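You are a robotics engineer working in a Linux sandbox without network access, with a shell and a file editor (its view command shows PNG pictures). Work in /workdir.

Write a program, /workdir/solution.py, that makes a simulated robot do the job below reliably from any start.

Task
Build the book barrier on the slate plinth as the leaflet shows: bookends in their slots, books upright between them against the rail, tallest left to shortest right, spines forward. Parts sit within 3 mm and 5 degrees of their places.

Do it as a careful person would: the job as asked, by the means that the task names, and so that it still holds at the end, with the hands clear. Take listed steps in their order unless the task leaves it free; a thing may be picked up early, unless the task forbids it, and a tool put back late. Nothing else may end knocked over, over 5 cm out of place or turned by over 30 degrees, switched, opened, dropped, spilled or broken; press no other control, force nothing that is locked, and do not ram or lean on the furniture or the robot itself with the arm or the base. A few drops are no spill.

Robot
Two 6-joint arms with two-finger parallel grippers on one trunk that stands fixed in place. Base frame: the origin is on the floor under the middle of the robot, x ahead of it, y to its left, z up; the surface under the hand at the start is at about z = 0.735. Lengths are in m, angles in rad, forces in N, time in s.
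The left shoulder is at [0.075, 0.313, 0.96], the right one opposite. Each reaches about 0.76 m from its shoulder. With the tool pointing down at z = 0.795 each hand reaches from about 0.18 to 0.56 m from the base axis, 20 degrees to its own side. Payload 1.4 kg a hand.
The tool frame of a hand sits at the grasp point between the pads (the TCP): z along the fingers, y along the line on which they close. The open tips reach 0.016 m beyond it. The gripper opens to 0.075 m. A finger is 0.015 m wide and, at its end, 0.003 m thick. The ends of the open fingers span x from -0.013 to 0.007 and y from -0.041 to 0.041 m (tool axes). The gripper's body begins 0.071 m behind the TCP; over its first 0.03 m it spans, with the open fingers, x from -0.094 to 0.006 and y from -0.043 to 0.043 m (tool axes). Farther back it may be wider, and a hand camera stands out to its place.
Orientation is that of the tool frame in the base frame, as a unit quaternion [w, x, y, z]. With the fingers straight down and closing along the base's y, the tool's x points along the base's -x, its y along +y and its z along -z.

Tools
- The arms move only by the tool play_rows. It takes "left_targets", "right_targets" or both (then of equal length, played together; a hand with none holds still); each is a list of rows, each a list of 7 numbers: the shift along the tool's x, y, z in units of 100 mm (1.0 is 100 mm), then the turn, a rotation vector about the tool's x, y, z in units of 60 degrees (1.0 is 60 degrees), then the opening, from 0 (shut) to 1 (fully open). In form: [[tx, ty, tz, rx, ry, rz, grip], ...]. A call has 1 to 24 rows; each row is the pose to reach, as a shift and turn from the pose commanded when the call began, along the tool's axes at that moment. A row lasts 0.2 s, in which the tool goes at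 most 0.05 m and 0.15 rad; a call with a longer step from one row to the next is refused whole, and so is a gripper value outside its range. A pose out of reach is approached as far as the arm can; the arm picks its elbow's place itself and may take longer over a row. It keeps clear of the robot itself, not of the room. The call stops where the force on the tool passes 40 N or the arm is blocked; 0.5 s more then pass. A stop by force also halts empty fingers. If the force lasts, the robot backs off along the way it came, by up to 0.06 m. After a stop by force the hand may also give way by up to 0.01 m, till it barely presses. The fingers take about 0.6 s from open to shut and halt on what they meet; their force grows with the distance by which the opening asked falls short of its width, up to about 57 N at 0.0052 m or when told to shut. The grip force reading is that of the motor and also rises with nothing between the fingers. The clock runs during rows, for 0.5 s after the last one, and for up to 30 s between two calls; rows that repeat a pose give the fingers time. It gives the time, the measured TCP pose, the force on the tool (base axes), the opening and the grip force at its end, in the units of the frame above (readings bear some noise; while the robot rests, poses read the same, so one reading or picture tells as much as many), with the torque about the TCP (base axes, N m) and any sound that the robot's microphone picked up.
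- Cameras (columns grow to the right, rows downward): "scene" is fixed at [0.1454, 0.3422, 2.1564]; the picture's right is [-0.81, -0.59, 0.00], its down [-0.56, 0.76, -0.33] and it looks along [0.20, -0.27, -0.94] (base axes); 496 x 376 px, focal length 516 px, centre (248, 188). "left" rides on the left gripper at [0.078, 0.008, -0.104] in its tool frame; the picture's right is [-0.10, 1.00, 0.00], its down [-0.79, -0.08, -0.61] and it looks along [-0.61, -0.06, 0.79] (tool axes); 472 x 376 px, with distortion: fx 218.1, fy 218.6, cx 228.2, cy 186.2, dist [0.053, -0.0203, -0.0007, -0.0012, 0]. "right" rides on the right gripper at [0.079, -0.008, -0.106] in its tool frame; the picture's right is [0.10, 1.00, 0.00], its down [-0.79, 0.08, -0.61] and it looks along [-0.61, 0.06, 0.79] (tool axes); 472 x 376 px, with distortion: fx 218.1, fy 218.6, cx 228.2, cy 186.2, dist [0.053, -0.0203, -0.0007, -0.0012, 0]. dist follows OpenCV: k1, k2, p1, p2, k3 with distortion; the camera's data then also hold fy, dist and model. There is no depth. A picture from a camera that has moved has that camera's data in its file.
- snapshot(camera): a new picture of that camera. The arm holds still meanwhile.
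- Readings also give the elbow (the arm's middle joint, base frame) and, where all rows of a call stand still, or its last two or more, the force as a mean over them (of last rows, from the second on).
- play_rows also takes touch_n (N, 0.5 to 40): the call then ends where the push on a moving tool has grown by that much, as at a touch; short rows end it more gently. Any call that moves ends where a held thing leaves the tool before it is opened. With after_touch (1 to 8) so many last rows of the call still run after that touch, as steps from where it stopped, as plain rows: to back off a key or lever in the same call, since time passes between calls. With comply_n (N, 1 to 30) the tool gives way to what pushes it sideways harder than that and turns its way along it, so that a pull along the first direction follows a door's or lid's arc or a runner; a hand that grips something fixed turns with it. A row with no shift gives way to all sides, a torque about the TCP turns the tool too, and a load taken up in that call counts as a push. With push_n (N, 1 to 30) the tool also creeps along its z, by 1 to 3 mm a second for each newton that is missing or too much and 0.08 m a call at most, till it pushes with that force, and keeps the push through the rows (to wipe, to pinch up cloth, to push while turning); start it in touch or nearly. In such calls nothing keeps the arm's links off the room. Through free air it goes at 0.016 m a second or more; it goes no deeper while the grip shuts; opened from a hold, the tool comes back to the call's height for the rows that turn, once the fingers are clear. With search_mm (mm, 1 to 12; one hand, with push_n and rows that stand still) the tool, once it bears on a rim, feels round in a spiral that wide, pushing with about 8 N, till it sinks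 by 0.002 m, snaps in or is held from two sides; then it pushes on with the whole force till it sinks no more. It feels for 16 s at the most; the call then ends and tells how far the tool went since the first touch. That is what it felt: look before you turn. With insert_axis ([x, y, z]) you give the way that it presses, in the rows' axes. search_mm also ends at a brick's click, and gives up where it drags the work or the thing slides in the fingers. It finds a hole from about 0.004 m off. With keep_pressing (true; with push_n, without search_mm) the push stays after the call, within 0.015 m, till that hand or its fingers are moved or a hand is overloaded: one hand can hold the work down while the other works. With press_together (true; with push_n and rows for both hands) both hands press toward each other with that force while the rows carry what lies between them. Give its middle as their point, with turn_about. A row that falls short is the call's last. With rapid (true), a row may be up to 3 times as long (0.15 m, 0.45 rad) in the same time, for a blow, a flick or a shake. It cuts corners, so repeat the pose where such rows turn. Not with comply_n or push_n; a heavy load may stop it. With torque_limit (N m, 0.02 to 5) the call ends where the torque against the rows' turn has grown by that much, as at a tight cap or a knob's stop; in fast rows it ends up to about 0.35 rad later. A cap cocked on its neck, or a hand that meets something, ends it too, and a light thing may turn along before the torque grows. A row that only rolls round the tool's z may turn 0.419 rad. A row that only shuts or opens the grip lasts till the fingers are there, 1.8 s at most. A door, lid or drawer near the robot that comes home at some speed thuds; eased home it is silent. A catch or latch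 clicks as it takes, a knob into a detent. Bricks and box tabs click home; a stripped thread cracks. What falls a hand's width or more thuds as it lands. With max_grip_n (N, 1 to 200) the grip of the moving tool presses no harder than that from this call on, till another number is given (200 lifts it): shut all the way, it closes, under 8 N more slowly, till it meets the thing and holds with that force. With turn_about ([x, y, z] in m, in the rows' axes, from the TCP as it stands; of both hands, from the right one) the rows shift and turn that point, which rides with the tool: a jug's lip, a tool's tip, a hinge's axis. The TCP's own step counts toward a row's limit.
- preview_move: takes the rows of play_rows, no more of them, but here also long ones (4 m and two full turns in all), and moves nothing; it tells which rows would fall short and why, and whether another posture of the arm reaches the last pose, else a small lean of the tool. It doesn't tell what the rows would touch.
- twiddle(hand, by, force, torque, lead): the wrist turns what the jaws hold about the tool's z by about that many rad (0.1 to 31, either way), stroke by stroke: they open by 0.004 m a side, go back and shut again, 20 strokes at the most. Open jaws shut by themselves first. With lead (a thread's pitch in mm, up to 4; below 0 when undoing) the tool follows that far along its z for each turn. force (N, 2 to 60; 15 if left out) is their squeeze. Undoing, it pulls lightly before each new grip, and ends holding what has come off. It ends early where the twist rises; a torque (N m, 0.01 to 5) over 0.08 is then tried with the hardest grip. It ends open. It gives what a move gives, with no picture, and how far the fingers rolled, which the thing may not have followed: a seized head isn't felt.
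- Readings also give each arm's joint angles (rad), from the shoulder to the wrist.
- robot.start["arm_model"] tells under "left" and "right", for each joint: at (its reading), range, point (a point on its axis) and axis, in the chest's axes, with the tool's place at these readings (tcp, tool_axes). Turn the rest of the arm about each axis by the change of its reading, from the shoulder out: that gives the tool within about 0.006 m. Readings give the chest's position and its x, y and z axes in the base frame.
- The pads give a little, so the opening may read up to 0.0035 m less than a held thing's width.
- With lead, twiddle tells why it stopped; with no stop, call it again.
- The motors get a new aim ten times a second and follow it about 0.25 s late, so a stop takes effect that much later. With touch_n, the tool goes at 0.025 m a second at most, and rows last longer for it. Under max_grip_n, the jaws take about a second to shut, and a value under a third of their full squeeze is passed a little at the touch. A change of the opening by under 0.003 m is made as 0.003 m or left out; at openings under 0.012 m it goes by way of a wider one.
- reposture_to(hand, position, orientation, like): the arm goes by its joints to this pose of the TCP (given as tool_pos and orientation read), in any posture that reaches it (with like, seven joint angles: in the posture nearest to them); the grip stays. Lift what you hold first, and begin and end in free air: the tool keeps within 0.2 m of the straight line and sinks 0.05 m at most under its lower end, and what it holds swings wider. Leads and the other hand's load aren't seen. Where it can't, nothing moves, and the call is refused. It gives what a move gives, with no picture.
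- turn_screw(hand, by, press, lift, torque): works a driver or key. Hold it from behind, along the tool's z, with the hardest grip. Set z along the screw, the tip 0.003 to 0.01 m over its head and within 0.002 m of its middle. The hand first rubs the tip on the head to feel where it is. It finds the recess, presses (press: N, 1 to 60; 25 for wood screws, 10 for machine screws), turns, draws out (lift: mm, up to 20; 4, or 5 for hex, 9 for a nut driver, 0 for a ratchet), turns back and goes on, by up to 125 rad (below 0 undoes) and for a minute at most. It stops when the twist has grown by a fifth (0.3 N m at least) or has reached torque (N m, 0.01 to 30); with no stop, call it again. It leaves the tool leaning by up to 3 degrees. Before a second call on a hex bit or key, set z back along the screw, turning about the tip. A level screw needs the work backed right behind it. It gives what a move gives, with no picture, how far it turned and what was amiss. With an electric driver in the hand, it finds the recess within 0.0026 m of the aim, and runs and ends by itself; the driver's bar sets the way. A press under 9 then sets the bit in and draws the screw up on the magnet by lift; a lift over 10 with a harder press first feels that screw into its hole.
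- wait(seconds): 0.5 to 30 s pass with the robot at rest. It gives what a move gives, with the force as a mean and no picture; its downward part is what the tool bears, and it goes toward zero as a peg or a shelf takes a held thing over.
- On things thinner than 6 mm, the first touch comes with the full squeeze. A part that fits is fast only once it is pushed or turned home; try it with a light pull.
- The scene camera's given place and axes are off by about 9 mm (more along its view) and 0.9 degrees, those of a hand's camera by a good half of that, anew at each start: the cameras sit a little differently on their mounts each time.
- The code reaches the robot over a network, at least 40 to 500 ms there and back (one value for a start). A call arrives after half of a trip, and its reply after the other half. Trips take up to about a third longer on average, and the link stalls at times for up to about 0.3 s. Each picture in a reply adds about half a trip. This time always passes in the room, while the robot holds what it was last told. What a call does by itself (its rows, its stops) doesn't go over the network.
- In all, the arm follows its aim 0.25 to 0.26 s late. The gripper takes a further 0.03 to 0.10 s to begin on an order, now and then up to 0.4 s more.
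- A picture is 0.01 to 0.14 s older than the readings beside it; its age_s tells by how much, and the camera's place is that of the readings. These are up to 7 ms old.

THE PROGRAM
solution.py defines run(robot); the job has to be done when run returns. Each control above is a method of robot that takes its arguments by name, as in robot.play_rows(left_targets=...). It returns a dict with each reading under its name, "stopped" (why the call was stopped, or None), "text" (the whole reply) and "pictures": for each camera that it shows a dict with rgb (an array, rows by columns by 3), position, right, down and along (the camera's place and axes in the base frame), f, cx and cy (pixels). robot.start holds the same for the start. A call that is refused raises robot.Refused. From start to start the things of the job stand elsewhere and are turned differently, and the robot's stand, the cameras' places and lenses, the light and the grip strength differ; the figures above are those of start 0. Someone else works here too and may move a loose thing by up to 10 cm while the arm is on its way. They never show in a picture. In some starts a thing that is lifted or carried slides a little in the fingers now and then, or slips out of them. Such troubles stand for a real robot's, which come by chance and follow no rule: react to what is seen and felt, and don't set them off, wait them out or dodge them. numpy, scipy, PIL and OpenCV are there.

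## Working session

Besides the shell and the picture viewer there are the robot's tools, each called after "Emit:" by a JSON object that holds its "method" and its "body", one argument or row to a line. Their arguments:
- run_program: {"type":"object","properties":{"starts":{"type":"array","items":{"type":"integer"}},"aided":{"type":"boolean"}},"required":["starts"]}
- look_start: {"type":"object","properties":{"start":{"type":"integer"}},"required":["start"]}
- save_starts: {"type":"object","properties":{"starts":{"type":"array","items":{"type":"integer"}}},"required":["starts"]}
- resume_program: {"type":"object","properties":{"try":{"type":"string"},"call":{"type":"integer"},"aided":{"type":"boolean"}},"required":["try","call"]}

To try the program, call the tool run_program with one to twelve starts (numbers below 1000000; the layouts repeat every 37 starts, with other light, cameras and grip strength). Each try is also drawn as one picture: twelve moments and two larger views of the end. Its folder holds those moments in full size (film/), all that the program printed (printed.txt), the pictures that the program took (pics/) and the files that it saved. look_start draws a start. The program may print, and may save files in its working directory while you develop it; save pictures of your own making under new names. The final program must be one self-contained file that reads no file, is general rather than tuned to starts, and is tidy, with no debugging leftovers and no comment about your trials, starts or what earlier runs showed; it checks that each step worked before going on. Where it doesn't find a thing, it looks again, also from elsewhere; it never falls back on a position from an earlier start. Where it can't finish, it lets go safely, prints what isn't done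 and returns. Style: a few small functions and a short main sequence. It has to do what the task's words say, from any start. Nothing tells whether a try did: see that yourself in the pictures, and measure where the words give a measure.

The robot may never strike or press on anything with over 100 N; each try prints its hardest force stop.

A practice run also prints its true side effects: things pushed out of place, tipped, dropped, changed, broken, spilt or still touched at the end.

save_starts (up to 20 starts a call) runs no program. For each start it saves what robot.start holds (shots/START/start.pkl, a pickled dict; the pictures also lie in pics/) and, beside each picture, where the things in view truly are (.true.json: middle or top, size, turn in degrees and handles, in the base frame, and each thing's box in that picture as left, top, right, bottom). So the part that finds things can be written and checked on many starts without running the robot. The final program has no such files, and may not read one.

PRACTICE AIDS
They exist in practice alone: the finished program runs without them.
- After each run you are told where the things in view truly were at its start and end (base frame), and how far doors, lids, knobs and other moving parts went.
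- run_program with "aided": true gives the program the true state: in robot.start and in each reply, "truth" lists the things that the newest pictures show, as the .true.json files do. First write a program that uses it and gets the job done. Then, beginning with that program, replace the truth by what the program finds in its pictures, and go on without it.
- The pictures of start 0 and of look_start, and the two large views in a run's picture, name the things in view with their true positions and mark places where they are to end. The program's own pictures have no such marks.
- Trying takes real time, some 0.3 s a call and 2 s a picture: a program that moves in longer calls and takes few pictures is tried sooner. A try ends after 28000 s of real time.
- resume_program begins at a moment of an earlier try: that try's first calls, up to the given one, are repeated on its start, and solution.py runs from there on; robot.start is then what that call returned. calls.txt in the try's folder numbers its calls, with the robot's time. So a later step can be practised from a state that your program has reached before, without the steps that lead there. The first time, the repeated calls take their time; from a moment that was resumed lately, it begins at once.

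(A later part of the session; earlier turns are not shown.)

```bash
cd /workdir; cat dev/task.py
```

```text
# ---------------------------------------------------------------- getting about

CELL, HEADROOM, TALLEST = 0.004, 0.025, 0.21
CAMERA = box((0.06, 0.096), (-0.024, 0.024), (-0.124, -0.086))
LOOKOUTS = (((0.34, 0.08, 1.02), 15, 0), ((0.40, 0.04, 1.0), 28, 25), ((0.30, 0.22, 1.0), 30, 0),
            ((0.32, 0.40, 1.03), 22, -15))  # the left hand's position, pitch and yaw
BY_CLARITY = ("yellow", "orange", "blue", "green", "pink", "brown", "black", "white", "left bookend", "right bookend")


def shifted(T, x=0.0, y=0.0, z=0.0):
    return frame((x, y, z)) @ T


def cells(points):
    return tuple(np.moveaxis(((points[..., :2] + (0, 0.8)) / CELL).astype(int).clip(0, 399), -1, 0))


def skyline(world):
    """A map of how high things stand, widened by a margin; a missing part might stand anywhere."""
    heights = np.full((400, 400), BOARD_Z + TALLEST * bool(world.missing()))
    for part in world.known():
        if not part.holder:
            points = carry(part.pose(), part.edges[:, :3])
            np.maximum.at(heights, cells(points), points[:, 2])
    return cv2.dilate(heights, np.ones((9, 9)))


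def route(world, arm, goal):
    """The stops on the shortest way to a pose that leads the hand and its load over all that stands between."""
    start, heights = arm.tool(), skyline(world)
    bulk = [((corners[:, None] + corners) / 2).reshape(-1, 3) for corners in (*arm.solids(), CAMERA)]
    bulk += [carry(inv(start) @ part.pose(), part.edges[::5, :3]) for part in world.known() if part.holder is arm]
    bulk = np.unique(np.vstack(bulk).round(3), axis=0)

    def level(A, B):
        points = np.linspace(*[carry(shifted(T, z=-T[2, 3]), bulk) for T in (A, B)], int(gap(A, B) / 0.02) + 2)
        return (heights[cells(points)] - points[..., 2]).max() + HEADROOM

    def raised(T, z):
        return shifted(T, z=z - T[2, 3])

    middle, routes = start @ frame(*np.split(coords(inv(start) @ goal) / 2, 2)), []
    around = box(np.arange(-0.15, 0.16, 0.05), np.arange(-0.2, 0.21, 0.04), [0])
    for via in (start, goal, *[shifted(middle, *step) for step in around if middle[0, 3] + step[0] > 0.32]):
        first, second = level(start, via), level(via, goal)
        stops = [raised(start, max(start[2, 3], first)), raised(via, max(first, second, min(start[2, 3], goal[2, 3]))),
                 raised(goal, max(goal[2, 3], second))]
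        routes.append((norm(np.diff(np.array([start, *stops, goal])[:, :3, 3], axis=0), axis=1).sum(), stops))
    for _, stops in sorted(routes, key=lambda way: way[0]):
        stops = [T for T, last in zip(stops, [start, *stops]) if min(gap(T, last), gap(T, goal)) > 5 * MM]
        if all(arm.solve(T)[1] for T in stops):
            return stops
    raise Trouble(f"the {arm.side} arm finds no free way")


def travel(world, arm, goal, opening=None, within=10 * MM):
    for stop in route(world, arm, goal):
        arm.go(stop, 10 * MM)
    arm.go(goal, within, opening)


def nearer_arm(world, part):
    return world.arms["left" if part.pose()[1, 3] > world.plinth.pose()[1, 3] else "right"]


def clear_hands(world):
    """Puts down whatever the hands hold and takes them out of the way."""
    for part in world.known():
        if part.holder:
            put_back(world, part.holder, part)
    for arm in world.arms.values():
        aside, arm.loads = hand((0.30, arm.sign * 0.38, 1.03), 40), []
        if arm.opening == 0:
            arm.set_opening(0.045)
        if gap(arm.tool(), aside) > 0.08:
            travel(world, arm, aside, OPEN)


# ---------------------------------------------------------------- finding the parts

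def confirm(world, arm, part, spread, likeness=0.1):
    """Measures a part that may be off by so much, and makes sure that it is still there."""
    world.doubt(part, spread)
    world.look(arm, part, 0.55, likeness)
    if not part.sure:
        raise Trouble(f"the {part.name} is not where it was")


def inspect(world, part):
    """Looks at a part from close by and above, and forgets its place unless it shows there."""
    arm = nearer_arm(world, part)
    over = hand((-0.086, 0, 0.225), 30) if part.name in BOOKS else hand((-0.06, 0, 0.215), 45)
    travel(world, arm, frame(part.pose()[:3, 3]) @ over, OPEN)
    with suppress(Trouble):
        confirm(world, arm, part, (10, 4, 0, 0, 0, 4), 0.2)
    part.known = part.sure


def survey(world, shift):
    """Looks over the table with both hands and searches the pictures for the missing parts."""
    plinth, views = world.plinth, []
    for arm in world.arms.values():
        clear_hands(world)
        for (x, y, z), pitch, yaw in LOOKOUTS:
            travel(world, arm, hand((x + shift, arm.sign * (y + shift), z), pitch, arm.sign * yaw), OPEN)
            view = world.look(arm)
            if not plinth.known and world.find([view], plinth):
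                plinth.known = plinth.sure = view.placed = world.fuse(view, [plinth], least=0.55)
            elif plinth.known and not view.placed:
                view.placed = world.reorient(view, plinth)
            views.append(view)
    found = [part for part in map(world.parts.get, BY_CLARITY) if not part.known and world.find(views, part)]
    for part in sorted(found, key=lambda part: abs(abs(part.pose()[1, 3] - plinth.pose()[1, 3]) - 0.29)):
        if part.name in BOOKS and not part.sure:
            inspect(world, part)


def locate(world, part):
    """Makes sure of where a part stands; searches the table, anew from other places, for all that is missing."""
    for shift in (0, 0.02, -0.02, 0.04):
        if world.missing():
            survey(world, shift)
        if part.known:
            inspect(world, part)
        if not world.missing():
            return
    raise Trouble(f"cannot find the {', '.join(world.missing())}")


# ---------------------------------------------------------------- handling

def places():
    """Where the parts belong, in the plinth's frame and in the leaflet's order."""
    found, y = {"left bookend": frame((SLOT_X, SLOT_Y, PLINTH_TOP - SLOT_DEPTH))}, SLOT_Y - END_THICKNESS / 2
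    slack = (2 * y - sum(book[0] for book in BOOKS.values())) / (len(BOOKS) + 1)
    for name, (thickness, _, _) in BOOKS.items():
        y -= slack + thickness
        found[name] = frame((RAIL_X - BOOK_DEPTH / 2, y + thickness / 2, PLINTH_TOP))
    return found | {"right bookend": shifted(found["left bookend"], y=-2 * SLOT_Y)}


PLACES = places()


def offset(world, part):
    """How a part lies against its place, in mm and degrees."""
    return coords(inv(world.plinth.pose() @ PLACES[part.name]) @ part.pose()) / np.repeat([MM, DEG], 3)


def in_place(world, part):
    return part.known and (np.abs(offset(world, part)) < (3, 3, 3.5, 5, 5, 5)).all()


def standing(world, T):
    """The upright pose on the plinth or the board under this one."""
    on_plinth = (np.abs((inv(world.plinth.pose()) @ T)[:2, 3]) < (0.066, 0.146)).all()
    return frame((*T[:2, 3], BOARD_Z + PLINTH_TOP * on_plinth), (0, 0, np.arctan2(T[1, 0], T[0, 0])))


def weight(part):
    return 5600 * np.prod(part.size) if part.name in BOOKS else 5.4


def bear(arm, part, push=(0, 0, 0), at=(0, 0, 0)):
    """Lets the arm's commands allow for a held part's weight, and for a push that it is to give with a point of it."""
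    middle = (0, 0, part.size[2] / 2) if part.name in BOOKS else (0.009, 0, 0.07)
    points = carry(inv(arm.tool()) @ part.pose(), np.array([middle, at]))
    arm.loads = list(zip(-np.array([(0, 0, weight(part)), push]), points))


def bringing(arm, part, T):
    """The tool's pose that brings the held part to this pose."""
    return T @ inv(part.pose()) @ arm.tool()


def grips(arm, part):
    return abs(arm.read("grip_width") - part.size[1]) < 3.5 * MM


def pick_up(world, arm, part):
    """Shuts the hand on a part, which the pads turn and shift into line, and sees that it comes up."""
    arm.set_opening(0)
    if not grips(arm, part):
        raise Trouble(f"the hand did not close on the {part.name}")
    part.origin, part.imprint, inside = part.pose(), None, inv(arm.tool()) @ part.pose()
    inside = frame(inside[:3, 3] * (1, 0, 1), (0, np.arctan2(inside[0, 2], inside[0, 0]), 0))
    world.put(part, inside, (0.7, 0.4, 0.5, 0.4, 0.3, 0.4), arm)
    part.imprint = Imprint(world.look(arm), part)
    bear(arm, part)
    arm.move(shifted(arm.tool(), z=0.016), pace=0.01)
    world.loosen(arm, 0.2 * DEG)
    world.look(arm)


def bring(world, arm, part, place):
    """Carries the held part to a pose over the plinth, and watches it in the fingers at each stop."""
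    for _ in range(8):
        goal, grip = bringing(arm, part, world.plinth.pose() @ place), part.T
        for stop in (*route(world, arm, goal), goal):
            bear(arm, part)
            arm.go(stop, 8 * MM)
            world.look(arm)
            if gap(part.T, grip) > 3 * MM:
                break
        else:
            return
    raise Trouble(f"the {part.name} keeps sliding")


def let_go(world, arm, part):
    """Opens the hand on a part that stands."""
    arm.loads = []
    arm.move(arm.tool(), pace=0.01)
    T = standing(world, part.pose())
    arm.set_opening(part.size[1] + 0.016)
    world.put(part, T, (2, 0.7, 0, 0, 0, 0.7))


def put_back(world, arm, part):
    """Stands a part where it was taken from, a bookend beside its holder, unless it has left the fingers."""
    if grips(arm, part):
        goal = bringing(arm, part, part.origin)
        if norm((goal - arm.tool())[:2, 3]) > 0.025:
            goal = shifted(goal, y=0 if part.name in BOOKS else 0.04 * arm.sign)
            bear(arm, part)
            travel(world, arm, shifted(goal, z=0.02))
        arm.loads = []
        arm.move(goal, pace=0.01)
    let_go(world, arm, part)


# ---------------------------------------------------------------- books

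PITCH, GRIP_HEIGHT, FINGERTIP = 48, 0.108, 0.017  # at this pitch the tips lie so far ahead of the TCP


def at_spine(book, depth, lift=0.0):
    """The tool's pose with the TCP so deep inside a book's spine."""
    return book.pose() @ hand((depth - BOOK_DEPTH / 2, 0, GRIP_HEIGHT + lift), PITCH)


def grip_book(world, arm, book):
    travel(world, arm, at_spine(book, -0.028, 0.012), book.size[1] + 0.016, 4 * MM)
    confirm(world, arm, book, (6, 3, 0, 0, 0, 1.5))
    arm.go(at_spine(book, 0.006), 2.5 * MM, pace=0.012)
    pick_up(world, arm, book)


def stick_out(arm, book):
    """How far a held book must stand out of the row for the fingers to stay clear of its neighbour."""
    return max((inv(book.pose()) @ arm.tool())[0, 3] + BOOK_DEPTH / 2 + FINGERTIP + 0.006, 0.027)


def set_down(world, arm, book):
    """Stands the held book in its lane, in small hops until it is right."""
    correction = np.array([0, 1.5, 0, 0, 0, 0])
    for hop in range(9):
        out = stick_out(arm, book)
        target = shifted(PLACES[book.name], -out) @ frame(*np.split(correction * np.repeat([MM, DEG], 3), 2))
        goal = bringing(arm, book, world.plinth.pose() @ target)
        bear(arm, book)
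        arm.move(shifted(goal, 0, -0.006, 0.01))
        arm.move(goal, pace=0.005)
        arm.loads = []
        arm.move(shifted(goal, z=-0.002), pace=0.01)
        seen = world.look(arm).placed
        off = offset(world, book) + (out / MM, 0, 0, 0, 0, 0)
        if seen and (np.abs(off) < np.multiply((3, 0.8, 2.5, 1.2, 2.5, 1.2), 1 + 0.2 * hop)).all():
            break
        correction -= 0.65 * off.clip(-4, 4) * (1, 1, 0, 1, 0, 1)
    let_go(world, arm, book)
    arm.go(at_spine(book, -FINGERTIP - 0.01, 0.004), 3 * MM, pace=0.015)
    world.look(arm, book)
    if not book.sure or abs(offset(world, book)[1]) > 3:
        raise Trouble(f"the {book.name} book does not stand in its lane")


def push_home(world, arm, book):
    """Pushes a standing book against the rail with two fingertips, steering by what the camera sees."""
    arm.set_opening(0.012)
    arm.go(at_spine(book, -FINGERTIP - 0.004), 1.8 * MM)
    touch, side = inv(book.pose()) @ at_spine(book, -FINGERTIP), 0.0
    touch[1, 3] = (inv(book.pose()) @ arm.tool())[1, 3]
    arm.loads = [(np.array([-0.6 * weight(book), 0, 0]), np.array([-0.007, 0, 0.016]))]
    for ahead in (-20, -12, -4, 5):
        if ahead > offset(world, book)[0]:
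            arm.move(shifted(world.plinth.pose() @ PLACES[book.name] @ touch, ahead * MM, side * MM), pace=0.005)
            world.put(book, standing(world, arm.tool() @ inv(touch)), (2, 1.5, 0, 0, 0, 1))
            world.look(arm, book)
            off = offset(world, book)
            side -= 0.8 * (off[1] - off[5] * DEG * BOOK_DEPTH / 2 / MM)
    arm.loads = []
    arm.move(at_spine(book, -FINGERTIP - 0.03, 0.01), pace=0.015)
    world.doubt(book, (1.5, 1, 0, 0, 0, 0.5))
    world.look(arm, book)
    if not book.sure or offset(world, book)[0] < -1.5:
        raise Trouble(f"the {book.name} book is not seen at the rail")


def place_book(world, book):
    arm, (ahead, aside, *_) = nearer_arm(world, book), offset(world, book)
    if ahead > -22 and abs(aside) < 8:  # too deep in the row to be gripped
        travel(world, arm, at_spine(book, -FINGERTIP - 0.012, 0.004), book.size[1] + 0.016, 3 * MM)
        confirm(world, arm, book, (3, 1.5, 0, 0, 0, 1))
    else:
        grip_book(world, arm, book)
        bring(world, arm, book, shifted(PLACES[book.name], -0.03, -0.022, 0.026))
        set_down(world, arm, book)
    push_home(world, arm, book)


# ---------------------------------------------------------------- bookends

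def grip_end(world, arm, end):
    arm.go(end.pose() @ hand((-0.02, 0, END_HEIGHT + 0.005), 45))
    confirm(world, arm, end, (6, 3, 0, 0, 0, 1.5))
    arm.go(end.pose() @ hand((0.017, 0, END_HEIGHT - 0.009), 45), 2 * MM, 0.04, pace=0.012)
    pick_up(world, arm, end)


def tilted(sign, x, y, z, pitch=4, lean=8, yaw=0):
    """A bookend's pose, tipped back and outward, with its lowest corner so many mm back, outward and up
    from that corner of the slot's rim."""
    corner = frame((0.045, sign * END_THICKNESS / 2, 0))
    at = frame((SLOT_X + x * MM, sign * (SLOT_Y + y * MM), PLINTH_TOP + z * MM))
    return at @ corner @ frame(turn=DEG * np.array([-sign * lean, pitch, yaw])) @ inv(corner)


def insert(world, arm, end):
    """Drops a corner of the held bookend into its slot, presses it into the slot's corner and sets it upright."""
    def press(pose, back=0.0, outward=0.0, down=2.0):
        bear(arm, end, (back, arm.sign * outward, -down), (0.045, arm.sign * END_THICKNESS / 2, 0))
        arm.move(bringing(arm, end, world.plinth.pose() @ tilted(arm.sign, *pose)), pace=0.005)

    def depths():
        world.look(arm)
        foot = box((-0.045, 0.045), (-END_THICKNESS / 2, END_THICKNESS / 2), [0])
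        return (PLINTH_TOP - carry(inv(world.plinth.pose()) @ end.pose(), foot)[:, 2]) / MM

    for inward, outward in ((5, 1.5), (8, 2), (3, 2.5), (12, 2.5), (18, 2)):
        bring(world, arm, end, tilted(arm.sign, -8, 14, 20))
        press((-8, 5, 6), down=0)
        press((-8, -inward, 4), down=0)
        press((-8, -inward, -1), down=1.5)
        press((-8, 0, -4, 4, 7), outward=outward)
        if depths().max() < 3:
            continue
        press((0, 0, -5, 4, 3), back=2.5, outward=0.3)
        press((0, 0, -7, 2, 1), back=2)
        for yaw, back in ((0, 0), (1.5, 2), (-1.5, 2), (0, -1)):
            press((0, 0, -8, 0, 0, yaw), back)
            if depths().min() > 4:
                return
    raise Trouble(f"the {end.name} does not go into its slot")


def place_end(world, end):
    arm = world.arms[end.name.split()[0]]
    if not in_place(world, end):
        grip_end(world, arm, end)
        insert(world, arm, end)
        bear(arm, end)
        arm.move(arm.tool(), pace=0.005)
        arm.set_opening(END_THICKNESS + 0.016)
        arm.loads = []
        world.put(end, world.plinth.pose() @ PLACES[end.name], (0.4, 0.4, 4, 1.5, 1.5, 0.4))
        arm.move(shifted(arm.tool(), -0.03, 0, 0.04))
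        world.look(arm, end)
    if not (end.sure and in_place(world, end)):
        raise Trouble(f"the {end.name} is not seated")


# ---------------------------------------------------------------- the job

def install(world, part):
    """Gets a part into its place, starting over where a step fails."""
    for _ in range(6):
        try:
            clear_hands(world)
            locate(world, part)
            (place_book if part.name in BOOKS else place_end)(world, part)
            part.fixed = True
            return
        except Trouble as trouble:
            print(f"Starting over with the {part.name}: {trouble}.")
    raise Trouble(f"the {part.name} could not be placed")


def review(world):
    """Measures the finished row once more from the front, each half with the hand on its side."""
    for arm in world.arms.values():
        clear_hands(world)
        travel(world, arm, world.plinth.pose() @ hand((-0.125, arm.sign * 0.06, 0.16), 45), OPEN)
        half = [world.parts[name] for name, place in PLACES.items() if place[1, 3] * arm.sign > 0]
        for part in half:
            world.doubt(part, (1, 1, 0, 0, 0, 0))
        view = world.look(arm)
        for part in half:
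            part.fixed = part.sure = part.sure or world.fuse(view, [part])


def run(robot):
    world = World(robot)
    try:
        for name in PLACES:
            install(world, world.parts[name])
        review(world)
    except (Trouble, robot.Refused) as trouble:
        print(f"Stopped: {trouble}.")
    with suppress(Trouble, robot.Refused):
        clear_hands(world)
    undone = [name for name in PLACES if not (world.parts[name].fixed and in_place(world, world.parts[name]))]
    print(f"Not seen in place: {', '.join(undone)}." if undone else "The barrier stands; all parts are in place.")
```

```bash
cd /workdir; sed -n 292,392p dev/core.py; cat dev/dbg.py
```

```text
    return frame(picture["position"], Rotation.from_matrix(axes).as_rotvec())


def colour_match(seen, paint):
    """From 0 to 1: whether these are the paint's colours, in more or less light and gloss."""
    hue, own = np.diff(seen), np.diff(paint)
    strength = ((hue * own).sum(-1) / ((own * own).sum(-1) + 1e-9)).clip(0.65, 1.35)
    off_hue = norm(hue - strength[..., None] * own, axis=-1) / (0.022 + 0.08 * norm(own, axis=-1))
    off_light = np.log((seen.mean(-1) + 0.1) / (paint.mean(-1) + 0.1)) / 0.33
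    return np.exp(-0.5 * (off_hue ** 2 + off_light ** 2))


class View:
    """A picture of a hand camera."""

    def __init__(self, arm, picture, arms):
        self.arm, self.placed, rgb = arm, False, picture["rgb"].astype(np.float32)
        self.focal = np.array([picture["f"], picture.get("fy", picture["f"])])
        self.centre, self.dist = np.array([picture["cx"], picture["cy"]]) - 0.5, picture.get("dist", [0] * 5)
        if arm.white is None:
            pixels = rgb.reshape(-1, 3)
            arm.white = np.median(pixels[pixels.sum(1) > np.percentile(pixels.sum(1), 75)], axis=0)
        self.image = cv2.GaussianBlur(rgb / arm.white.astype(np.float32), (0, 0), 0.6)
        self.colours = cv2.medianBlur(self.image, 3)
        grey = np.log(self.image.mean(2) + 0.1)
        self.detail = grey - gaussian_filter1d(grey, 4, axis=0)
        self.cover(arms)

    def cover(self, arms):
        """Marks the pixels that the hands leave free."""
        self.update()
        self.free = np.ones(self.image.shape[:2], np.uint8)
        for other in arms:
            for corners in other.solids():
                points = carry(other.tool(), corners)
                if (carry(inv(self.T), points)[:, 2] > 0.01).all():
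                    cv2.fillConvexPoly(self.free, cv2.convexHull(self.project(points).astype(np.int32)), 0)
        self.free = cv2.erode(self.free, np.ones((9, 9), np.uint8))

    def update(self):
        self.T = self.arm.tool() @ self.arm.mount @ frame(self.arm.state[20:23], self.arm.state[23:])

    def project(self, points):
        local = (points - self.T[:3, 3]) @ self.T[:3, :3]
        x, y = np.moveaxis(local[..., :2] / np.maximum(local[..., 2:], 1e-3), -1, 0).clip(-9, 9)
        k1, k2, p1, p2, k3 = self.dist
        r = np.minimum(x * x + y * y, 2.2)
        gain = 1 + r * (k1 + r * (k2 + r * k3))
        bent = [x * gain + 2 * p1 * x * y + p2 * (r + 2 * x * x), y * gain + p1 * (r + 2 * y * y) + 2 * p2 * x * y]
        return np.stack(bent, -1) * self.focal + self.centre

    def shows(self, pixels, masked=True):
        """Which of these pixels lie in the picture and are not covered by a hand."""
        height, width = self.free.shape
        u, v = np.moveaxis(pixels.round().astype(int), -1, 0)
        inside = (u > 3) & (u < width - 4) & (v > 3) & (v < height - 4)
        return inside & ((self.free[v * inside, u * inside] > 0) | (not masked))

    def visible(self, points, others):
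        hidden = [other.hides(self.T[:3, 3], points) for other in others]
        return ~np.any(hidden, axis=0) if hidden else np.ones(len(points), bool)

    def likeness(self, spots, poses, others=()):
        """For each pose of these spots: how well their colours match where they show, and what share shows."""
        points = spots[:, :3] @ poses[:, :3, :3].transpose(0, 2, 1) + poses[:, None, :3, 3]
        sight = self.T[:3, 3] - points
        area = (spots[:, 3:6] @ poses[:, :3, :3].transpose(0, 2, 1) * sight).sum(2).clip(0) / norm(sight, axis=2)
        pixels = self.project(points)
        shown = self.shows(pixels) & (area > 0)
        shown[shown] = self.visible(points[shown], others)
        u, v = np.moveaxis((pixels * shown[..., None]).round().astype(int), -1, 0)
        match = colour_match(self.colours[v, u], spots[:, 6:])
        seen = (area * shown).sum(1) + 1e-12
        return (match * area * shown).sum(1) / seen, seen / (area.sum(1) + 1e-9)

    def pattern(self, points):
        """The picture's fine detail at these points, scaled to length 1 along the last axis."""
        detail = cv2.remap(self.detail, self.project(points).astype(np.float32), None, cv2.INTER_LINEAR)
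        return detail / (norm(detail, axis=-1, keepdims=True) + 1e-9)

    def edges(self, part, others):
        """The part's visible edge points: pixels, normals, and how a twist moves them along their normals."""
        T = part.pose()
        sight = carry(inv(T), self.T[:3, 3]) - part.edges[:, :3]
        faces = (np.einsum("nd,nkd->nk", sight, part.edges[:, 6:12].reshape(-1, 2, 3)) > 0).sum(1)
        facing = (faces >= part.edges[:, 12]) & (faces <= part.edges[:, 13])
        points, along = carry(T, part.edges[:, :3]), part.edges[:, 3:6] @ T[:3, :3].T
        pixels = self.project(points)
        run = np.cumsum(norm(np.diff(pixels, axis=0, prepend=pixels[:1]), axis=1)) // 5
        shown = self.shows(pixels, bool(part.hulls)) & (norm(sight, axis=1) > (0.085 if part.hulls else 0))
        keep = np.flatnonzero(facing & shown & (np.diff(run, prepend=-1) > 0))
        keep = keep[self.visible(points[keep], [o for o in others if o is not part or len(o.hulls) > 1])]
        points, pixels = points[keep], pixels[keep]
        slopes = np.stack([self.project(points + 1e-5 * axis) - pixels for axis in np.eye(3)], 1) / 1e-5
        tangents = np.einsum("nk,nkd->nd", along[keep], slopes)
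        normals = tangents[:, ::-1] * (-1, 1) / (norm(tangents, axis=1)[:, None] + 1e-9)
        pull = np.einsum("nkd,nd->nk", slopes, normals)
        return pixels, normals, np.c_[pull, np.cross(points, pull)], part.edge_ids[keep]

    def contrast(self, pixels, normals, reach):
        """The strength of edges across each normal, at half-pixel steps from -reach to reach."""
import pickle, time, os, sys, glob, re
np.set_printoptions(precision=4,suppress=True,linewidth=200)
def load(path):
    out=[]
    with open(path+'/log.pkl','rb') as f:
        while True:
            try: out.append(pickle.load(f))
            except Exception: return out
class Logged:
    def __init__(s,robot):
        s.robot=robot; s.start=robot.start; s.Refused=robot.Refused; s.f=open('log.pkl','wb'); s.n=0
        pickle.dump(('start',{},robot.start),s.f)
    def note(s,**kw): pickle.dump(('note',kw,None),s.f); s.f.flush()
    def __getattr__(s,name):
        def call(**kw):
            r=getattr(s.robot,name)(**kw); s.n+=1; s.last=r
            pickle.dump((name,kw,r),s.f); s.f.flush()
            return r
        return call
class Fake:
    def __init__(s,start): s.start=start
def shots(path):
    log=load(path); last=log[0][2]; out=[]
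    for n,kw,r in log[1:]:
        if r is None: continue
        if n=='snapshot': out.append((kw['camera'],r['pictures'][kw['camera']],last))
        elif 'left_tool_pos' in r: last=r
    return log[0][2],out
def layout(n):
    n%=37; dx,dy=(0,0) if n in (0,2,10,14,29) else (.05,0) if n in (1,9,13,16,19,21,26) else (.05,.05) if n in (22,27,32) else (0,.05)
    at=dict(black=(.437,-.249),white=(.437,.338),green=(.437,-.371),yellow=(.437,.216),blue=(.425,.399),pink=(.425,-.31),brown=(.425,.277),orange=(.425,-.188),plinth=(.43,.014),board=(.505,.014))
    at['left bookend']=(.6,.284); at['right bookend']=(.6,-.256)
    return {k:np.array([x+dx,y+dy]) for k,(x,y) in at.items()}
def draw(W,view,parts=None,s=2,gamma=0.7,text=''):
    im=cv2.resize((255*np.clip(view.image[:,:,::-1]*0.85,0,1)**gamma).astype(np.uint8),None,fx=s,fy=s,interpolation=cv2.INTER_CUBIC)
    for c in cv2.findContours(1-view.free,cv2.RETR_LIST,cv2.CHAIN_APPROX_SIMPLE)[0]: cv2.polylines(im,[(c*s).astype(np.int32)],True,(255,120,0),1)
    parts=W.known() if parts is None else parts
    if parts:
        px,nn,J,sh,bl,ow=W.outlines(view,parts)
        if len(px):
            off,w=view.nearest_edges(px,nn,2)
            for uv,n,w_,o in zip(px,nn,w,off):
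                t=np.array([n[1],-n[0]])*1.2; a=((uv-t+.5)*s-.5)*16; b=((uv+t+.5)*s-.5)*16
                cv2.line(im,tuple(a.astype(int)),tuple(b.astype(int)),(0,255,0) if w_>0.3 and abs(o)<0.8 else (0,0,255),1,cv2.LINE_AA,4)
    im=im[::-1,::-1].copy(); cv2.putText(im,text,(5,18),0,0.6,(0,255,255),1,cv2.LINE_AA); return im
def sheet(ims,ncol,path):
    ims=list(ims)
    while len(ims)%ncol: ims.append(np.zeros_like(ims[0]))
    cv2.imwrite(path,np.vstack([np.hstack(ims[i:i+ncol]) for i in range(0,len(ims),ncol)]))
LOG=None
def say(*a):
    global LOG
    if LOG is None: LOG=open('notes.txt','w')
    LOG.write(' '.join(map(str,a))+'\n'); LOG.flush()
def mmdeg(T): return np.round(coords(T)*np.repeat([1000,1/DEG],3),1)
def instrument():

    look0=World.look; move0=Arm.move; count=[0]
    def look(self,arm,*a,**k):
        v=look0(self,arm,*a,**k); n=self.robot.n
        cv2.imwrite(f'v{n:03d}.jpg',draw(self,v,text=f'{n} {arm.side}'),[1,88])
        say(f'#{n} look {arm.side} placed={v.placed}',' '.join(f'{p.name[:3]}{p.name[-1]}:{p.shown}/{p.fit:.2f}/{getattr(p,"match",0):.2f}'+('' if p.sure else '?') for p in self.known() if p.shown>8 and len(v.edges(p,self.known())[0])>8))
        self.robot.note(n=n,x=self.x.copy(),P=self.P.astype(np.float32),parts={p.name:(p.T,p.holder and p.holder.side,p.known,p.sure) for p in self.parts.values()},white=arm.white)
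        return v
    def play(self,aim,*a,**k):
        try: play0(self,aim,*a,**k)
        finally:
            T=self.tool(); goal=GOAL.pop(self.side,None)
            e='' if goal is None else f'err {np.round((T[:3,3]-goal[:3,3])*1000,1)} {np.round(coords(T@inv(goal))[3:]/DEG,1)}'
            extra=[l for l in self.reply['text'].splitlines() if not l.startswith(('time_s','left_','right_','chest','left joints','right joints','truth'))]
            say(f'#{self.robot.n} {self.side[0]} at {np.round(T[:3,3]*1000,1)}',e,'F',self.read('contact_force'),'g',self.read('grip_width'),*[l[:200] for l in extra])
    def move(self,goal,*a,**k): GOAL[self.side]=goal; move0(self,goal,*a,**k)
    def nudge(self,goal,*a,**k): GOAL[self.side]=goal; nudge0(self,goal,*a,**k)
    play0=Arm.play; nudge0=Arm.nudge; GOAL={}
    World.look=look; Arm.move=move; Arm.play=play; Arm.nudge=nudge
def checkpoint(W,name):
    r=W.robot; W.robot=None
    for a in W.arms.values(): a.robot=None
    st=dict(x=W.x.copy(),P=W.P.copy(),n=r.n,
        parts={k:{f:(v.side if f=='holder' and v else vars(v) if f=='imprint' and v else v) for f,v in vars(p).items() if f not in('edges','edge_ids','hulls','spots','state','index','size')} for k,p in W.parts.items()},
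        arms={k:{f:v for f,v in vars(a).items() if f not in('robot','state','index','outline')} for k,a in W.arms.items()},start=r.start)
    pickle.dump(st,open(f'ck_{name}.pkl','wb')); say(f'checkpoint {name} at call {r.n}')
    W.robot=r
    for a in W.arms.values(): a.robot=r
def restore(robot,path):
    st=pickle.load(open(path,'rb')); robot.start=st['start']; robot.n=st['n']; W=World(robot); W.x[:]=st['x']; W.P=st['P']
    for k,d in st['arms'].items(): vars(W.arms[k]).update(d)
    for k,d in st['parts'].items():
        vars(W.parts[k]).update(d); W.parts[k].holder=W.arms.get(d['holder'])
        if d.get('imprint'): W.parts[k].imprint=Imprint.__new__(Imprint); vars(W.parts[k].imprint).update(d['imprint'])
    return W
def truth_poses(reply):
    out={}
    t=reply.get('truth') or []
    if isinstance(t,dict): t=[x for v in t.values() for x in (v if isinstance(v,list) else [v])]
    for t in t:
        if not isinstance(t,dict) or 'name' not in t: continue
        n=t['name']
        if 'bookend' in n: k='left bookend' if t['centre'][1]>0.04 else 'right bookend'
        elif 'pocket' in n: k=n.split()[0]
        elif 'plinth' in n: k='plinth'
        else: continue
        out[k]=t
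    return out
TRUE={}
def compare(W,names=None):
    T=truth_poses(W.robot.last); 
    if 'plinth' in T: TRUE['plinth']=T['plinth']
    m=re.search(r'start(\d+)$',os.getcwd())
    if m and 'plinth' not in TRUE: TRUE['plinth']=dict(centre=[*layout(int(m[1]))['plinth'],0.77])
    if 'plinth' not in TRUE or not W.parts['plinth'].known: return
    o=np.array(TRUE['plinth']['centre'])*(1,1,0)+(0,0,BOARD_Z); back=inv(W.parts['plinth'].pose())
    for k,t in T.items():
        p=W.parts[k]
        if k=='plinth' or not p.known or (names and k not in names): continue
        E=back@p.pose(); c=carry(E,np.array([0,0,p.size[2]/2])); tr=np.array(t['centre'])-o
        say(f'      {k}: est {np.round(c*1000,1)} rot {mmdeg(E)[3:]}  true {np.round(tr*1000)} yaw {(t["yaw"]+180)%180-90:.1f} tilt {t["tilt"]}  diff {np.round((c-tr)*1000,1)}')
def replay(path):
    """yields (n, W, view) for each logged look, with the state after that look"""
    log=load(path); start=log[0][2]
    if 'left' not in start.get('pictures',{}) or 'right' not in start['pictures']: start=pickle.load(open(sorted(glob.glob(path+'/ck_*.pkl'))[0],'rb'))['start']
    W=World(Fake(start)); last={s:start for s in W.arms}; snap=None
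    for name,kw,r in log[1:]:
        if name=='snapshot': snap=(kw['camera'],r)
        elif name=='note':
            W.x[:]=kw['x']; W.P=kw['P'].astype(float)
            for k,(T,h,known,sure) in kw['parts'].items(): p=W.parts[k]; p.T,p.holder,p.known,p.sure=T,W.arms.get(h),known,sure
            for s,a in W.arms.items(): a.reply=last[s]; a.seen_at=a.joints()
            a=W.arms[snap[0]]; a.white=kw['white']; v=View(a,snap[1]['pictures'][snap[0]],W.arms.values()); v.reply=snap[1]
            yield kw['n'],W,v
        elif 'left_tool_pos' in r:
            for s in W.arms:
                if s+'_targets' in kw: last[s]=r

def hooks():
    g=globals(); instrument()
    def wrap(name,before=None,after=None):
        f=g[name]
        def w(*a,**k):
            say('>>',name,*[x.name for x in a if isinstance(x,Part)])
            if before: before(*a)
            try: r=f(*a,**k)
            except Trouble as t:
                say('!!',name,t); raise
            if after: after(*a)
            return r
        g[name]=w
    def done(W,part):
        say('== done',part.name,np.round(offset(W,part),1),f'cpu {time.process_time():.0f} wall {time.time()-T0:.0f}'); checkpoint(W,part.name.split()[0])
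    wrap('install',after=done)
    for n in ('survey','inspect','grip_book','grip_end','pick_up','bring','set_down','push_home','insert','put_back','let_go'): wrap(n)
    wrap('review',after=lambda W:[say('== review',k,np.round(offset(W,W.parts[k]),1),W.parts[k].fixed,W.parts[k].shown,round(W.parts[k].fit,2)) for k in PLACES])
    look1=World.look
    def look(self,arm,target=None,*a,**k):
        v=look1(self,arm,target,*a,**k)
        for p in self.known():
            if p.holder is arm or p is target:
                if self.plinth.known and abs(offset(self,p)[1])<40: say('      off',p.name,np.round(offset(self,p),1))
                compare(self,[p.name])
        return v
    World.look=look
    find0=Imprint.find
    def find(self,view,part):
        was=inv(view.arm.tool())@part.pose(); r=find0(self,view,part)
        say(f'      imprint {r[0]:.2f}','' if r[1] is None else f'SLID {mmdeg(inv(was)@r[1])}'); return r
    Imprint.find=find
    search0=search
    def srch(views,part,others):
        r=search0(views,part,others); say('      search',part.name,[(round(float(m),2),*np.round(T[:2,3],3).tolist()) for m,T in r]); return r
    g['search']=srch
    p0=print
    def pr(*a,**k): p0(*a,**k); say('PRINT',*a)
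    g['print']=pr
T0=time.time()
```

```bash
cd /workdir; tail -60 runs/023_start22/notes.txt | cut -c1-260; echo ======; grep -E '>>|!!|== done|== review|SLID|PRINT|search|   off' runs/023_start3/notes.txt | cut -c1-200 | grep -v '^>>' | head -150
```

```text
      imprint 0.98 
#499 look right placed=False rigd:101/0.75/0.86?
      right bookend: est [ 119.3 -238.7  156.7] rot [ 0.2 -0.8  0.7]  true [ 118. -237.  153.] yaw 1.0 tilt 0  diff [ 1.3 -1.7  3.7]
#500 r at [ 505.4  -84.7 1077.6] err [ 2.2  2.1 -2.8] [ 0.6 -0.1  0.4] F [ 0.8  0.1 -5.3] g 0.0178
      imprint 0.91 
#501 look right placed=True gren:20/0.81/0.22 yelw:28/0.62/0.27 blue:18/0.76/0.14 rigd:100/0.72/0.89?
      off right bookend [  6.5 -23.6 163.    4.4   2.4   0.7]
      right bookend: est [   5.2 -149.3  256.2] rot [4.4 2.4 0.7]  true [   5. -149.  256.] yaw 1.0 tilt 5  diff [ 0.2 -0.3  0.2]
#502 r at [ 496.   -82.  1080.1] err [ 1.8  3.  -0.2] [ 0.4 -0.5  0.1] F [ 4.4  2.3 -2. ] g 0.0178
      imprint 0.88 SLID [ 1.7  0.   1.3 -0.  -1.3 -0. ]
#503 look right placed=True whie:19/0.53/0.37 gren:28/0.81/0.35 yelw:22/0.69/0.35 blue:15/0.76/0.15 pink:9/0.83/0.00 rigd:100/0.71/0.77?
      off right bookend [ -3.   -9.9 170.4   8.3   2.4   0.1]
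      right bookend: est [  -4.4 -141.2  263. ] rot [8.3 2.4 0.1]  true [  -5. -141.  262.] yaw 0.0 tilt 9  diff [ 0.6 -0.2  1. ]
#504 r at [495.3 -82.2 955. ] err [1.1 2.8 7.2] [ 0.5 -0.8  0.2] F [-0.3 -0.2 -4.4] g 0.0178
      imprint 0.92 SLID [-0.   0.  -0.6  0.  -0.2  0. ]
#505 look right placed=True plih:14/0.50/0.97 gren:15/0.47/0.00 yelw:34/0.60/0.27 blue:58/0.66/0.40 pink:81/0.60/0.43 bron:105/0.48/0.56 orae:106/0.80/0.47 rigd:100/0.80/0.89?
      off right bookend [ -2.8 -10.3  48.2   8.5   1.2   0.7]
      right bookend: est [  -5.8 -141.9  140.7] rot [8.5 1.2 0.7]  true [  -4. -141.  138.] yaw 0.0 tilt 9  diff [-1.8 -0.9  2.7]
#506 r at [498.1 -75.6 934.6] err [ 0.8 -0.4  3.4] [ 0.1 -0.6 -0.1] F [-0.3  0.4 -5. ] g 0.0178
#507 r at [498.6 -66.9 932.3] err [ 1.2 -1.6  3.1] [ 0.1 -0.4 -0.3] F [-1.  -2.6 -5.2] g 0.0178
#508 r at [496.1 -67.9 923.2] err [-1.2 -2.7 -1. ] [-0.5  0.4 -0. ] F [-1.  -0.8 -5.1] g 0.0178
#509 r at [495.7 -69.6 919.4] err [-1.6 -2.1 -1.9] [ 0.   0.7 -0.3] F [ 0.2 -0.2 -5. ] g 0.0178
      imprint 0.88 SLID [ 1.7 -0.  -0.6 -0.  -0.4 -0. ]
#510 look right placed=True plih:27/0.54/0.25 gren:12/0.38/0.01 yelw:31/0.43/0.09 blue:55/0.69/0.13 pink:79/0.65/0.37 bron:119/0.53/0.53 orae:134/0.64/0.46 rigd:101/0.81/0.81?
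      off right bookend [-9.4 -0.5 10.8  7.3  3.7 -0.1]
      right bookend: est [  -8.9 -130.5  103.5] rot [ 7.3  3.7 -0.1]  true [  -7. -129.  102.] yaw -1.0 tilt 10  diff [-1.9 -1.5  1.5]
#511 r at [508.6 -57.7 920.5] err [ 2.  -1.1 -1. ] [ 0.3 -0.3 -0.2] F [-1.2  0.2 -5.5] g 0.0178
#512 r at [503.6 -51.6 916.8] err [ 2.6 -0.4 -2.1] [0.3 0.2 0.1] F [ 0.4  0.6 -5.3] g 0.0178
#513 r at [496.7 -47.6 915.5] err [ 1.2  0.9 -1.6] [0.3 0.3 0.2] F [ 0.9  0.  -2.9] g 0.0178
      imprint 0.92 SLID [ 2.8  0.   0.3 -0.  -0.2 -0. ]
#514 look right placed=True plih:22/0.67/0.98 gren:19/0.48/0.00 yelw:44/0.37/0.11 blue:66/0.50/0.07 pink:87/0.66/0.31 bron:108/0.63/0.48 orae:67/0.45/0.49 rigd:98/0.61/0.35?
      off right bookend [ 5.  -0.4  3.5  0.3 -0.1 -0.5]
      right bookend: est [   0.  -120.3   97. ] rot [ 0.3 -0.1 -0.5]  true [   0. -120.   96.] yaw -1.0 tilt 3  diff [ 0.  -0.3  1. ]
#515 r at [498.7 -49.9 915.1] err [ 0.2 -0.1  0.6] [ 0.  -0.1  0. ] F [-0.3 -1.1 -5.8] g 0.0178
#516 r at [513.1 -41.7 938.3]  F [-0.5 -0.1  0.5] g 0.0339
#517 r at [484.5 -41.3 976.1] err [ 1.4  0.3 -2.2] [-0.1  0.   0.3] F [ 0.6 -0.5  1. ] g 0.0339
#518 look right placed=True whie:20/0.50/0.25 gren:43/0.75/0.38 yelw:65/0.66/0.36 blue:89/0.75/0.50 pink:118/0.64/0.56 bron:86/0.69/0.61 orae:67/0.57/0.44 rigd:58/0.87/0.83
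      off right bookend [-0.   0.   0.6  0.2  0.1 -0.2]
      right bookend: est [  -4.6 -119.6   94.1] rot [ 0.2  0.1 -0.2]  true [  -5. -119.   93.] yaw 0.0 tilt 0  diff [ 0.4 -0.6  1.1]
== done right bookend [-0.   0.   0.6  0.2  0.1 -0.2] cpu 171 wall 869
checkpoint right at call 518
>> review
#519 r at [ 300.3 -380.7 1029.4] err [ 0.3 -0.7 -0.6] [ 0.2  0.2 -0.2] F [1.4 1.  1. ] g 0.0748
#520 l at [350.8 131.6 902. ] err [-0.4  2.2 -2. ] [0.5 0.1 0.1] F [-0.9  1.2 -0.6] g 0.0746
#521 look left placed=True plih:88/0.22/0.64 blak:90/0.78/0.40 whie:94/0.85/0.37 gren:97/0.36/0.53? yelw:71/0.82/0.39 blue:59/0.52/0.55 pink:67/0.87/0.42 bron:85/0.43/0.44 orae:82/0.70/0.52 rigd:22/0.66/0.54
#522 l at [ 299.6  380.7 1029.2] err [-0.4  0.7 -0.8] [ 0.3 -0.5  0.6] F [-0.3 -0.3 -1.6] g 0.0746
#523 r at [351.2   9.  903.2] err [-0.9 -0.4 -0.8] [-0.   0.1 -0. ] F [-0.2 -0.1  1.2] g 0.0748
#524 look right placed=True plih:89/0.29/0.51 blak:87/0.88/0.32 whie:74/0.72/0.43 gren:96/0.36/0.53? yelw:60/0.72/0.56 blue:82/0.51/0.55? pink:91/0.67/0.58 bron:87/0.48/0.32? orae:74/0.87/0.32 lefd:16/0.87/0.77 rigd:22/0.66/0.54?
== review left bookend [ 0.1  0.3  1.   0.1  0.4 -0.2] True 16 0.87
== review black [ 0.7 -1.3  0.   0.   0.  -0.2] True 87 0.88
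== review white [ 0.5 -0.1  0.   0.   0.  -0.2] True 74 0.72
== review green [ 0.  -0.9  0.   0.   0.   0.1] False 96 0.36
== review yellow [-0.1  0.5  0.   0.   0.   0. ] True 60 0.72
== review blue [0.4 0.6 0.  0.  0.  0.4] True 81 0.5
== review pink [0.4 0.4 0.  0.  0.  0.8] True 91 0.67
== review brown [ 0.3 -0.2  0.   0.   0.   0.5] True 87 0.48
== review orange [0.5 0.7 0.  0.  0.  0.4] True 74 0.87
== review right bookend [ 0.5 -0.7  0.7  0.1  0.3 -0.1] True 42 0.77
#525 r at [ 299.7 -380.1 1028.4] err [-0.3 -0.1 -1.6] [ 0.  -0.1 -0.3] F [0.  1.1 0.2] g 0.0748
PRINT Not seen in place: green.
======
      search plinth [(0.57, 0.419, 0.072), (0.48, 0.421, 0.168), (0.37, 0.425, 0.221)]
      search yellow [(0.48, 0.439, 0.271), (0.39, 0.442, 0.29), (0.36, 0.434, 0.25)]
      search orange [(0.47, 0.431, -0.132), (0.19, 0.459, -0.131), (0.15, 0.358, -0.133)]
      search blue [(0.42, 0.423, 0.454), (0.28, 0.435, 0.473), (0.21, 0.396, 0.449)]
      search green [(0.39, 0.442, -0.316), (0.33, 0.439, -0.304), (0.13, 0.518, -0.344)]
      search pink [(0.55, 0.433, -0.258), (0.5, 0.433, -0.279), (0.19, 0.368, -0.251)]
      search brown [(0.46, 0.424, 0.332), (0.2, 0.385, 0.337), (0.14, 0.775, -0.003)]
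      search black [(0.35, 0.442, -0.191), (0.23, 0.446, -0.219), (0.18, 0.367, -0.2)]
      search white [(0.48, 0.434, 0.389), (0.45, 0.789, 0.066), (0.35, 0.782, -0.037)]
      search left bookend [(0.48, 0.601, 0.342), (0.47, 0.594, 0.335), (0.29, 0.64, 0.376)]
      search right bookend [(0.42, 0.607, -0.199), (0.23, 0.773, -0.098), (0.21, 0.751, -0.121)]
      imprint 0.87 SLID [ 2.9 -0.   1.1 -0.  -1.9  0. ]
      off left bookend [184.   38.4  72.   -4.4   0.1  -0.4]
      imprint 0.69 SLID [ 3.5  0.  -2.8 -0.  -2.3 -0. ]
      off left bookend [-6.  14.1 64.3 -7.8  2.8 -0.1]
      imprint 0.69 SLID [ 0.6  0.  -0.6 -0.  -1.1 -0. ]
      off left bookend [-6.9 12.9 38.9 -7.9  3.3 -0. ]
      imprint 0.73 SLID [ 0.6 -0.  -0.3 -0.  -0.9  0. ]
      off left bookend [-8.1 -2.7 20.9 -7.4  3.6 -0. ]
      imprint 0.71 SLID [-0.6  0.  -1.1  0.  -0.7  0. ]
      off left bookend [-12.   -1.4  34.7  -7.3   4.1   0.1]
      imprint 0.74 SLID [ 0.5  0.  -0.2 -0.  -0.8  0. ]
      off left bookend [-7.9  5.3 37.9 -7.6  3.3  0.2]
      imprint 0.71 SLID [ 0.  -0.  -0.7 -0.  -0.7  0. ]
      off left bookend [-6.5 15.8 35.6 -7.8  3.2  0.3]
      imprint 0.73 SLID [-1.5  0.  -0.9  0.  -0.1  0. ]
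      off left bookend [-11.3  -0.1  13.3  -7.    4.2  -0.1]
      off left bookend [ 3.7 -0.2  5.2 -0.3 -0.1  0. ]
      off left bookend [-1.5  0.3  1.2  0.2  0.5  0. ]
== done left bookend [-1.5  0.3  1.2  0.2  0.5  0. ] cpu 56 wall 190
      off black [-33.  -22.3  52.1   0.1   0.5   0.1]
      off black [-32.1 -21.8  29.9   0.2   0.2   0. ]
      off black [-29.   -3.   -0.1  -0.5   0.2  -0.1]
      off black [-28.8   0.3  -0.2  -0.2   0.2   0.1]
      off black [-29.3   0.    0.    0.    0.   -0.2]
      off black [-19.5  -0.5   0.    0.    0.   -0.6]
      off black [-8.5  0.1  0.   0.   0.  -0.1]
      off black [ 0.3 -0.   0.   0.   0.  -0.6]
      off black [1.  0.9 0.  0.  0.  1.1]
      off black [0.5 0.5 0.  0.  0.  0.8]
== done black [0.5 0.5 0.  0.  0.  0.8] cpu 68 wall 268
      off white [-31.9 -24.7 212.    0.1  -0.3  -0.6]
      off white [-31.2 -19.4  28.4  -0.3  -0.2   0.3]
      off white [-29.7   0.9   0.6  -0.1   0.1  -0.1]
      off white [-29.    0.9   0.6  -0.   -0.   -0. ]
      off white [-29.3   0.9   0.    0.    0.   -0.1]
      off white [-17.7   1.    0.    0.    0.    0.2]
      off white [-9.1  0.3  0.   0.   0.  -0.4]
      off white [ 0.2  0.1  0.   0.   0.  -0.4]
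      off white [ 2.9  0.   0.   0.   0.  -1.3]
      off white [ 0.6  0.1  0.   0.   0.  -1.1]
== done white [ 0.6  0.1  0.   0.   0.  -1.1] cpu 80 wall 342
      off green [-30.5 -21.3  59.4   0.2   0.3   0.4]
      off green [-31.3 -23.   26.4  -0.3   0.4   0.3]
      off green [-31.2  -0.9   0.9  -0.2   0.4   0. ]
      off green [-30.3  -0.3   0.9  -0.3   0.3   0.2]
      off green [-30.3  -0.2   0.    0.    0.    0.1]
      off green [-17.9   0.9   0.    0.    0.   -0.5]
      off green [-7.8  0.8  0.   0.   0.  -0.5]
      off green [-0.1  0.7  0.   0.   0.  -0.5]
      off green [ 0.7  0.5  0.   0.   0.  -0.3]
      off green [ 0.1  0.5  0.   0.   0.  -0.3]
== done green [ 0.1  0.5  0.   0.   0.  -0.3] cpu 92 wall 416
      off yellow [-33.2 -27.2 212.2   0.   -0.1  -0.5]
      off yellow [-30.6 -24.5  27.2   0.   -0.2  -0.1]
      off yellow [-29.6   0.3  -0.2  -0.   -0.2  -0.1]
      off yellow [-30.5  -0.1   0.    0.    0.   -0.3]
      off yellow [-17.9   1.    0.    0.    0.    0.2]
      off yellow [-8.8  0.9  0.   0.   0.   0.2]
      off yellow [-1.3  0.6  0.   0.   0.   0. ]
      off yellow [ 3.8  0.9  0.   0.   0.  -0.4]
      off yellow [ 0.9  1.2  0.   0.   0.  -0.3]
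== done yellow [ 0.9  1.2  0.   0.   0.  -0.3] cpu 104 wall 488
      off blue [-32.4 -23.8 211.1  -0.4   0.3  -0.1]
      off blue [-30.8 -23.7  27.   -0.4   0.2  -0.1]
      off blue [-26.6   1.9  -0.1   0.   -0.1   0.2]
      off blue [-28.2   0.5  -0.1  -0.    0.    0. ]
      off blue [-29.    0.4   0.    0.    0.   -0.1]
      off blue [-19.    0.3   0.    0.    0.    0.4]
      off blue [-8.8 -0.1  0.   0.   0.   0.7]
      off blue [-0.6  0.2  0.   0.   0.   0.9]
      off blue [-1.1  0.4  0.   0.   0.   0.6]
      off blue [0.1 0.7 0.  0.  0.  0.7]
== done blue [0.1 0.7 0.  0.  0.  0.7] cpu 116 wall 565
      imprint 0.95 SLID [-3.9 -0.  -2.1  0.   2.4 -0. ]
      off pink [-37.3 -26.1  33.4  -0.6   2.8  -0.3]
      off pink [-29.4 -22.5  27.1   0.4   0.2  -0.4]
      off pink [-31.6  -1.1   0.   -0.2   0.1   0.2]
      off pink [-30.    0.3  -0.2  -0.1  -0.1   0.1]
      off pink [-30.4   0.5   0.    0.    0.   -0. ]
      off pink [-18.1   1.2   0.    0.    0.    0.2]
      off pink [-9.4  0.5  0.   0.   0.  -0.7]
      off pink [-1.4  0.4  0.   0.   0.  -0.7]
      off pink [ 3.1 -0.   0.   0.   0.  -0.3]
      off pink [ 0.8  0.1  0.   0.   0.  -0.6]
== done pink [ 0.8  0.1  0.   0.   0.  -0.6] cpu 129 wall 649
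      off brown [-29.9 -23.9 213.1  -0.1   0.3  -0.2]
      off brown [-30.7 -22.   27.1  -0.    0.1   0. ]
      off brown [-27.3   0.    0.    0.3  -0.1  -0.1]
      off brown [-27.6  -0.2   0.    0.    0.   -0.2]
      off brown [-19.5   0.8   0.    0.    0.    0.2]
      off brown [-9.1  0.6  0.   0.   0.   0.1]
      off brown [-1.1  0.5  0.   0.   0.   0.3]
      off brown [-0.8 -0.4  0.   0.   0.  -1.1]
      off brown [ 0.2  0.1  0.   0.   0.  -1.1]
== done brown [ 0.2  0.1  0.   0.   0.  -1.1] cpu 140 wall 726
      off orange [-29.7 -21.6  27.5   0.1   0.1   0.6]
      off orange [-31.4  -0.2   0.1  -0.1   0.1  -0.2]
      off orange [-32.3  -0.4   0.    0.    0.   -0.3]
      off orange [-19.2  -0.1   0.    0.    0.    0.3]
      off orange [-9.8 -0.4  0.   0.   0.  -0.5]
      off orange [-2.6 -0.5  0.   0.   0.  -0.4]
      off orange [3.1 0.4 0.  0.  0.  0.7]
      off orange [0.5 0.  0.  0.  0.  0.7]
== done orange [0.5 0.  0.  0.  0.  0.7] cpu 151 wall 799
      imprint 0.98 SLID [-0.2  0.   0.5 -0.   0.  -0. ]
      imprint 0.95 SLID [-1.7  0.   0.9 -0.   0.5 -0. ]
      imprint 0.82 SLID [ 3.6 -0.  -0.9 -0.  -2.3  0. ]
      off right bookend [-12.4 -13.3 163.    7.9   3.6   0.5]
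      imprint 0.86 SLID [ 2.3 -0.   0.5 -0.  -1.3  0. ]
      off right bookend [ -8.5 -13.1  36.7   7.7   2.1   0.2]
      imprint 0.85 SLID [-0.5  0.   0.6  0.   0.2 -0. ]
      off right bookend [-12.6 -15.3 170.6   7.8   2.4   0.4]
      imprint 0.82 SLID [ 1.5 -0.   0.4 -0.  -0.6 -0. ]
      off right bookend [-11.9 -15.5  37.1   7.4   4.1   0.2]
      off right bookend [-13.5  -0.8  14.9   7.3   4.8  -0.1]
      off right bookend [ 3.9 -0.2  5.9  0.3  0.1 -0.1]
      off right bookend [-0.1 -0.   0.9  0.3 -0.2  0.1]
== done right bookend [-0.1 -0.   0.9  0.3 -0.2  0.1] cpu 161 wall 886
== review left bookend [0.5 1.5 1.3 0.1 0.5 0.1] True 14 0.83
== review black [ 0.6  0.6  0.   0.   0.  -0.4] True 87 0.77
== review white [0.3 2.3 0.  0.  0.  0. ] True 75 0.77
== review green [0.3 1.5 0.  0.  0.  0.3] True 63 0.84
== review yellow [ 0.2  1.9  0.   0.   0.  -0.2] True 58 0.79
== review blue [0.  0.5 0.  0.  0.  0.2] True 81 0.71
== review pink [ 0.4  0.9  0.   0.   0.  -0.3] True 87 0.66
== review brown [-0.1  1.2  0.   0.   0.  -0.6] True 83 0.51
== review orange [ 0.5 -0.3  0.   0.   0.   0.2] True 78 0.83
== review right bookend [ 0.3 -0.8  0.6  0.1  0.5  0.1] True 39 0.85
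PRINT The barrier stands; all parts are in place.
```

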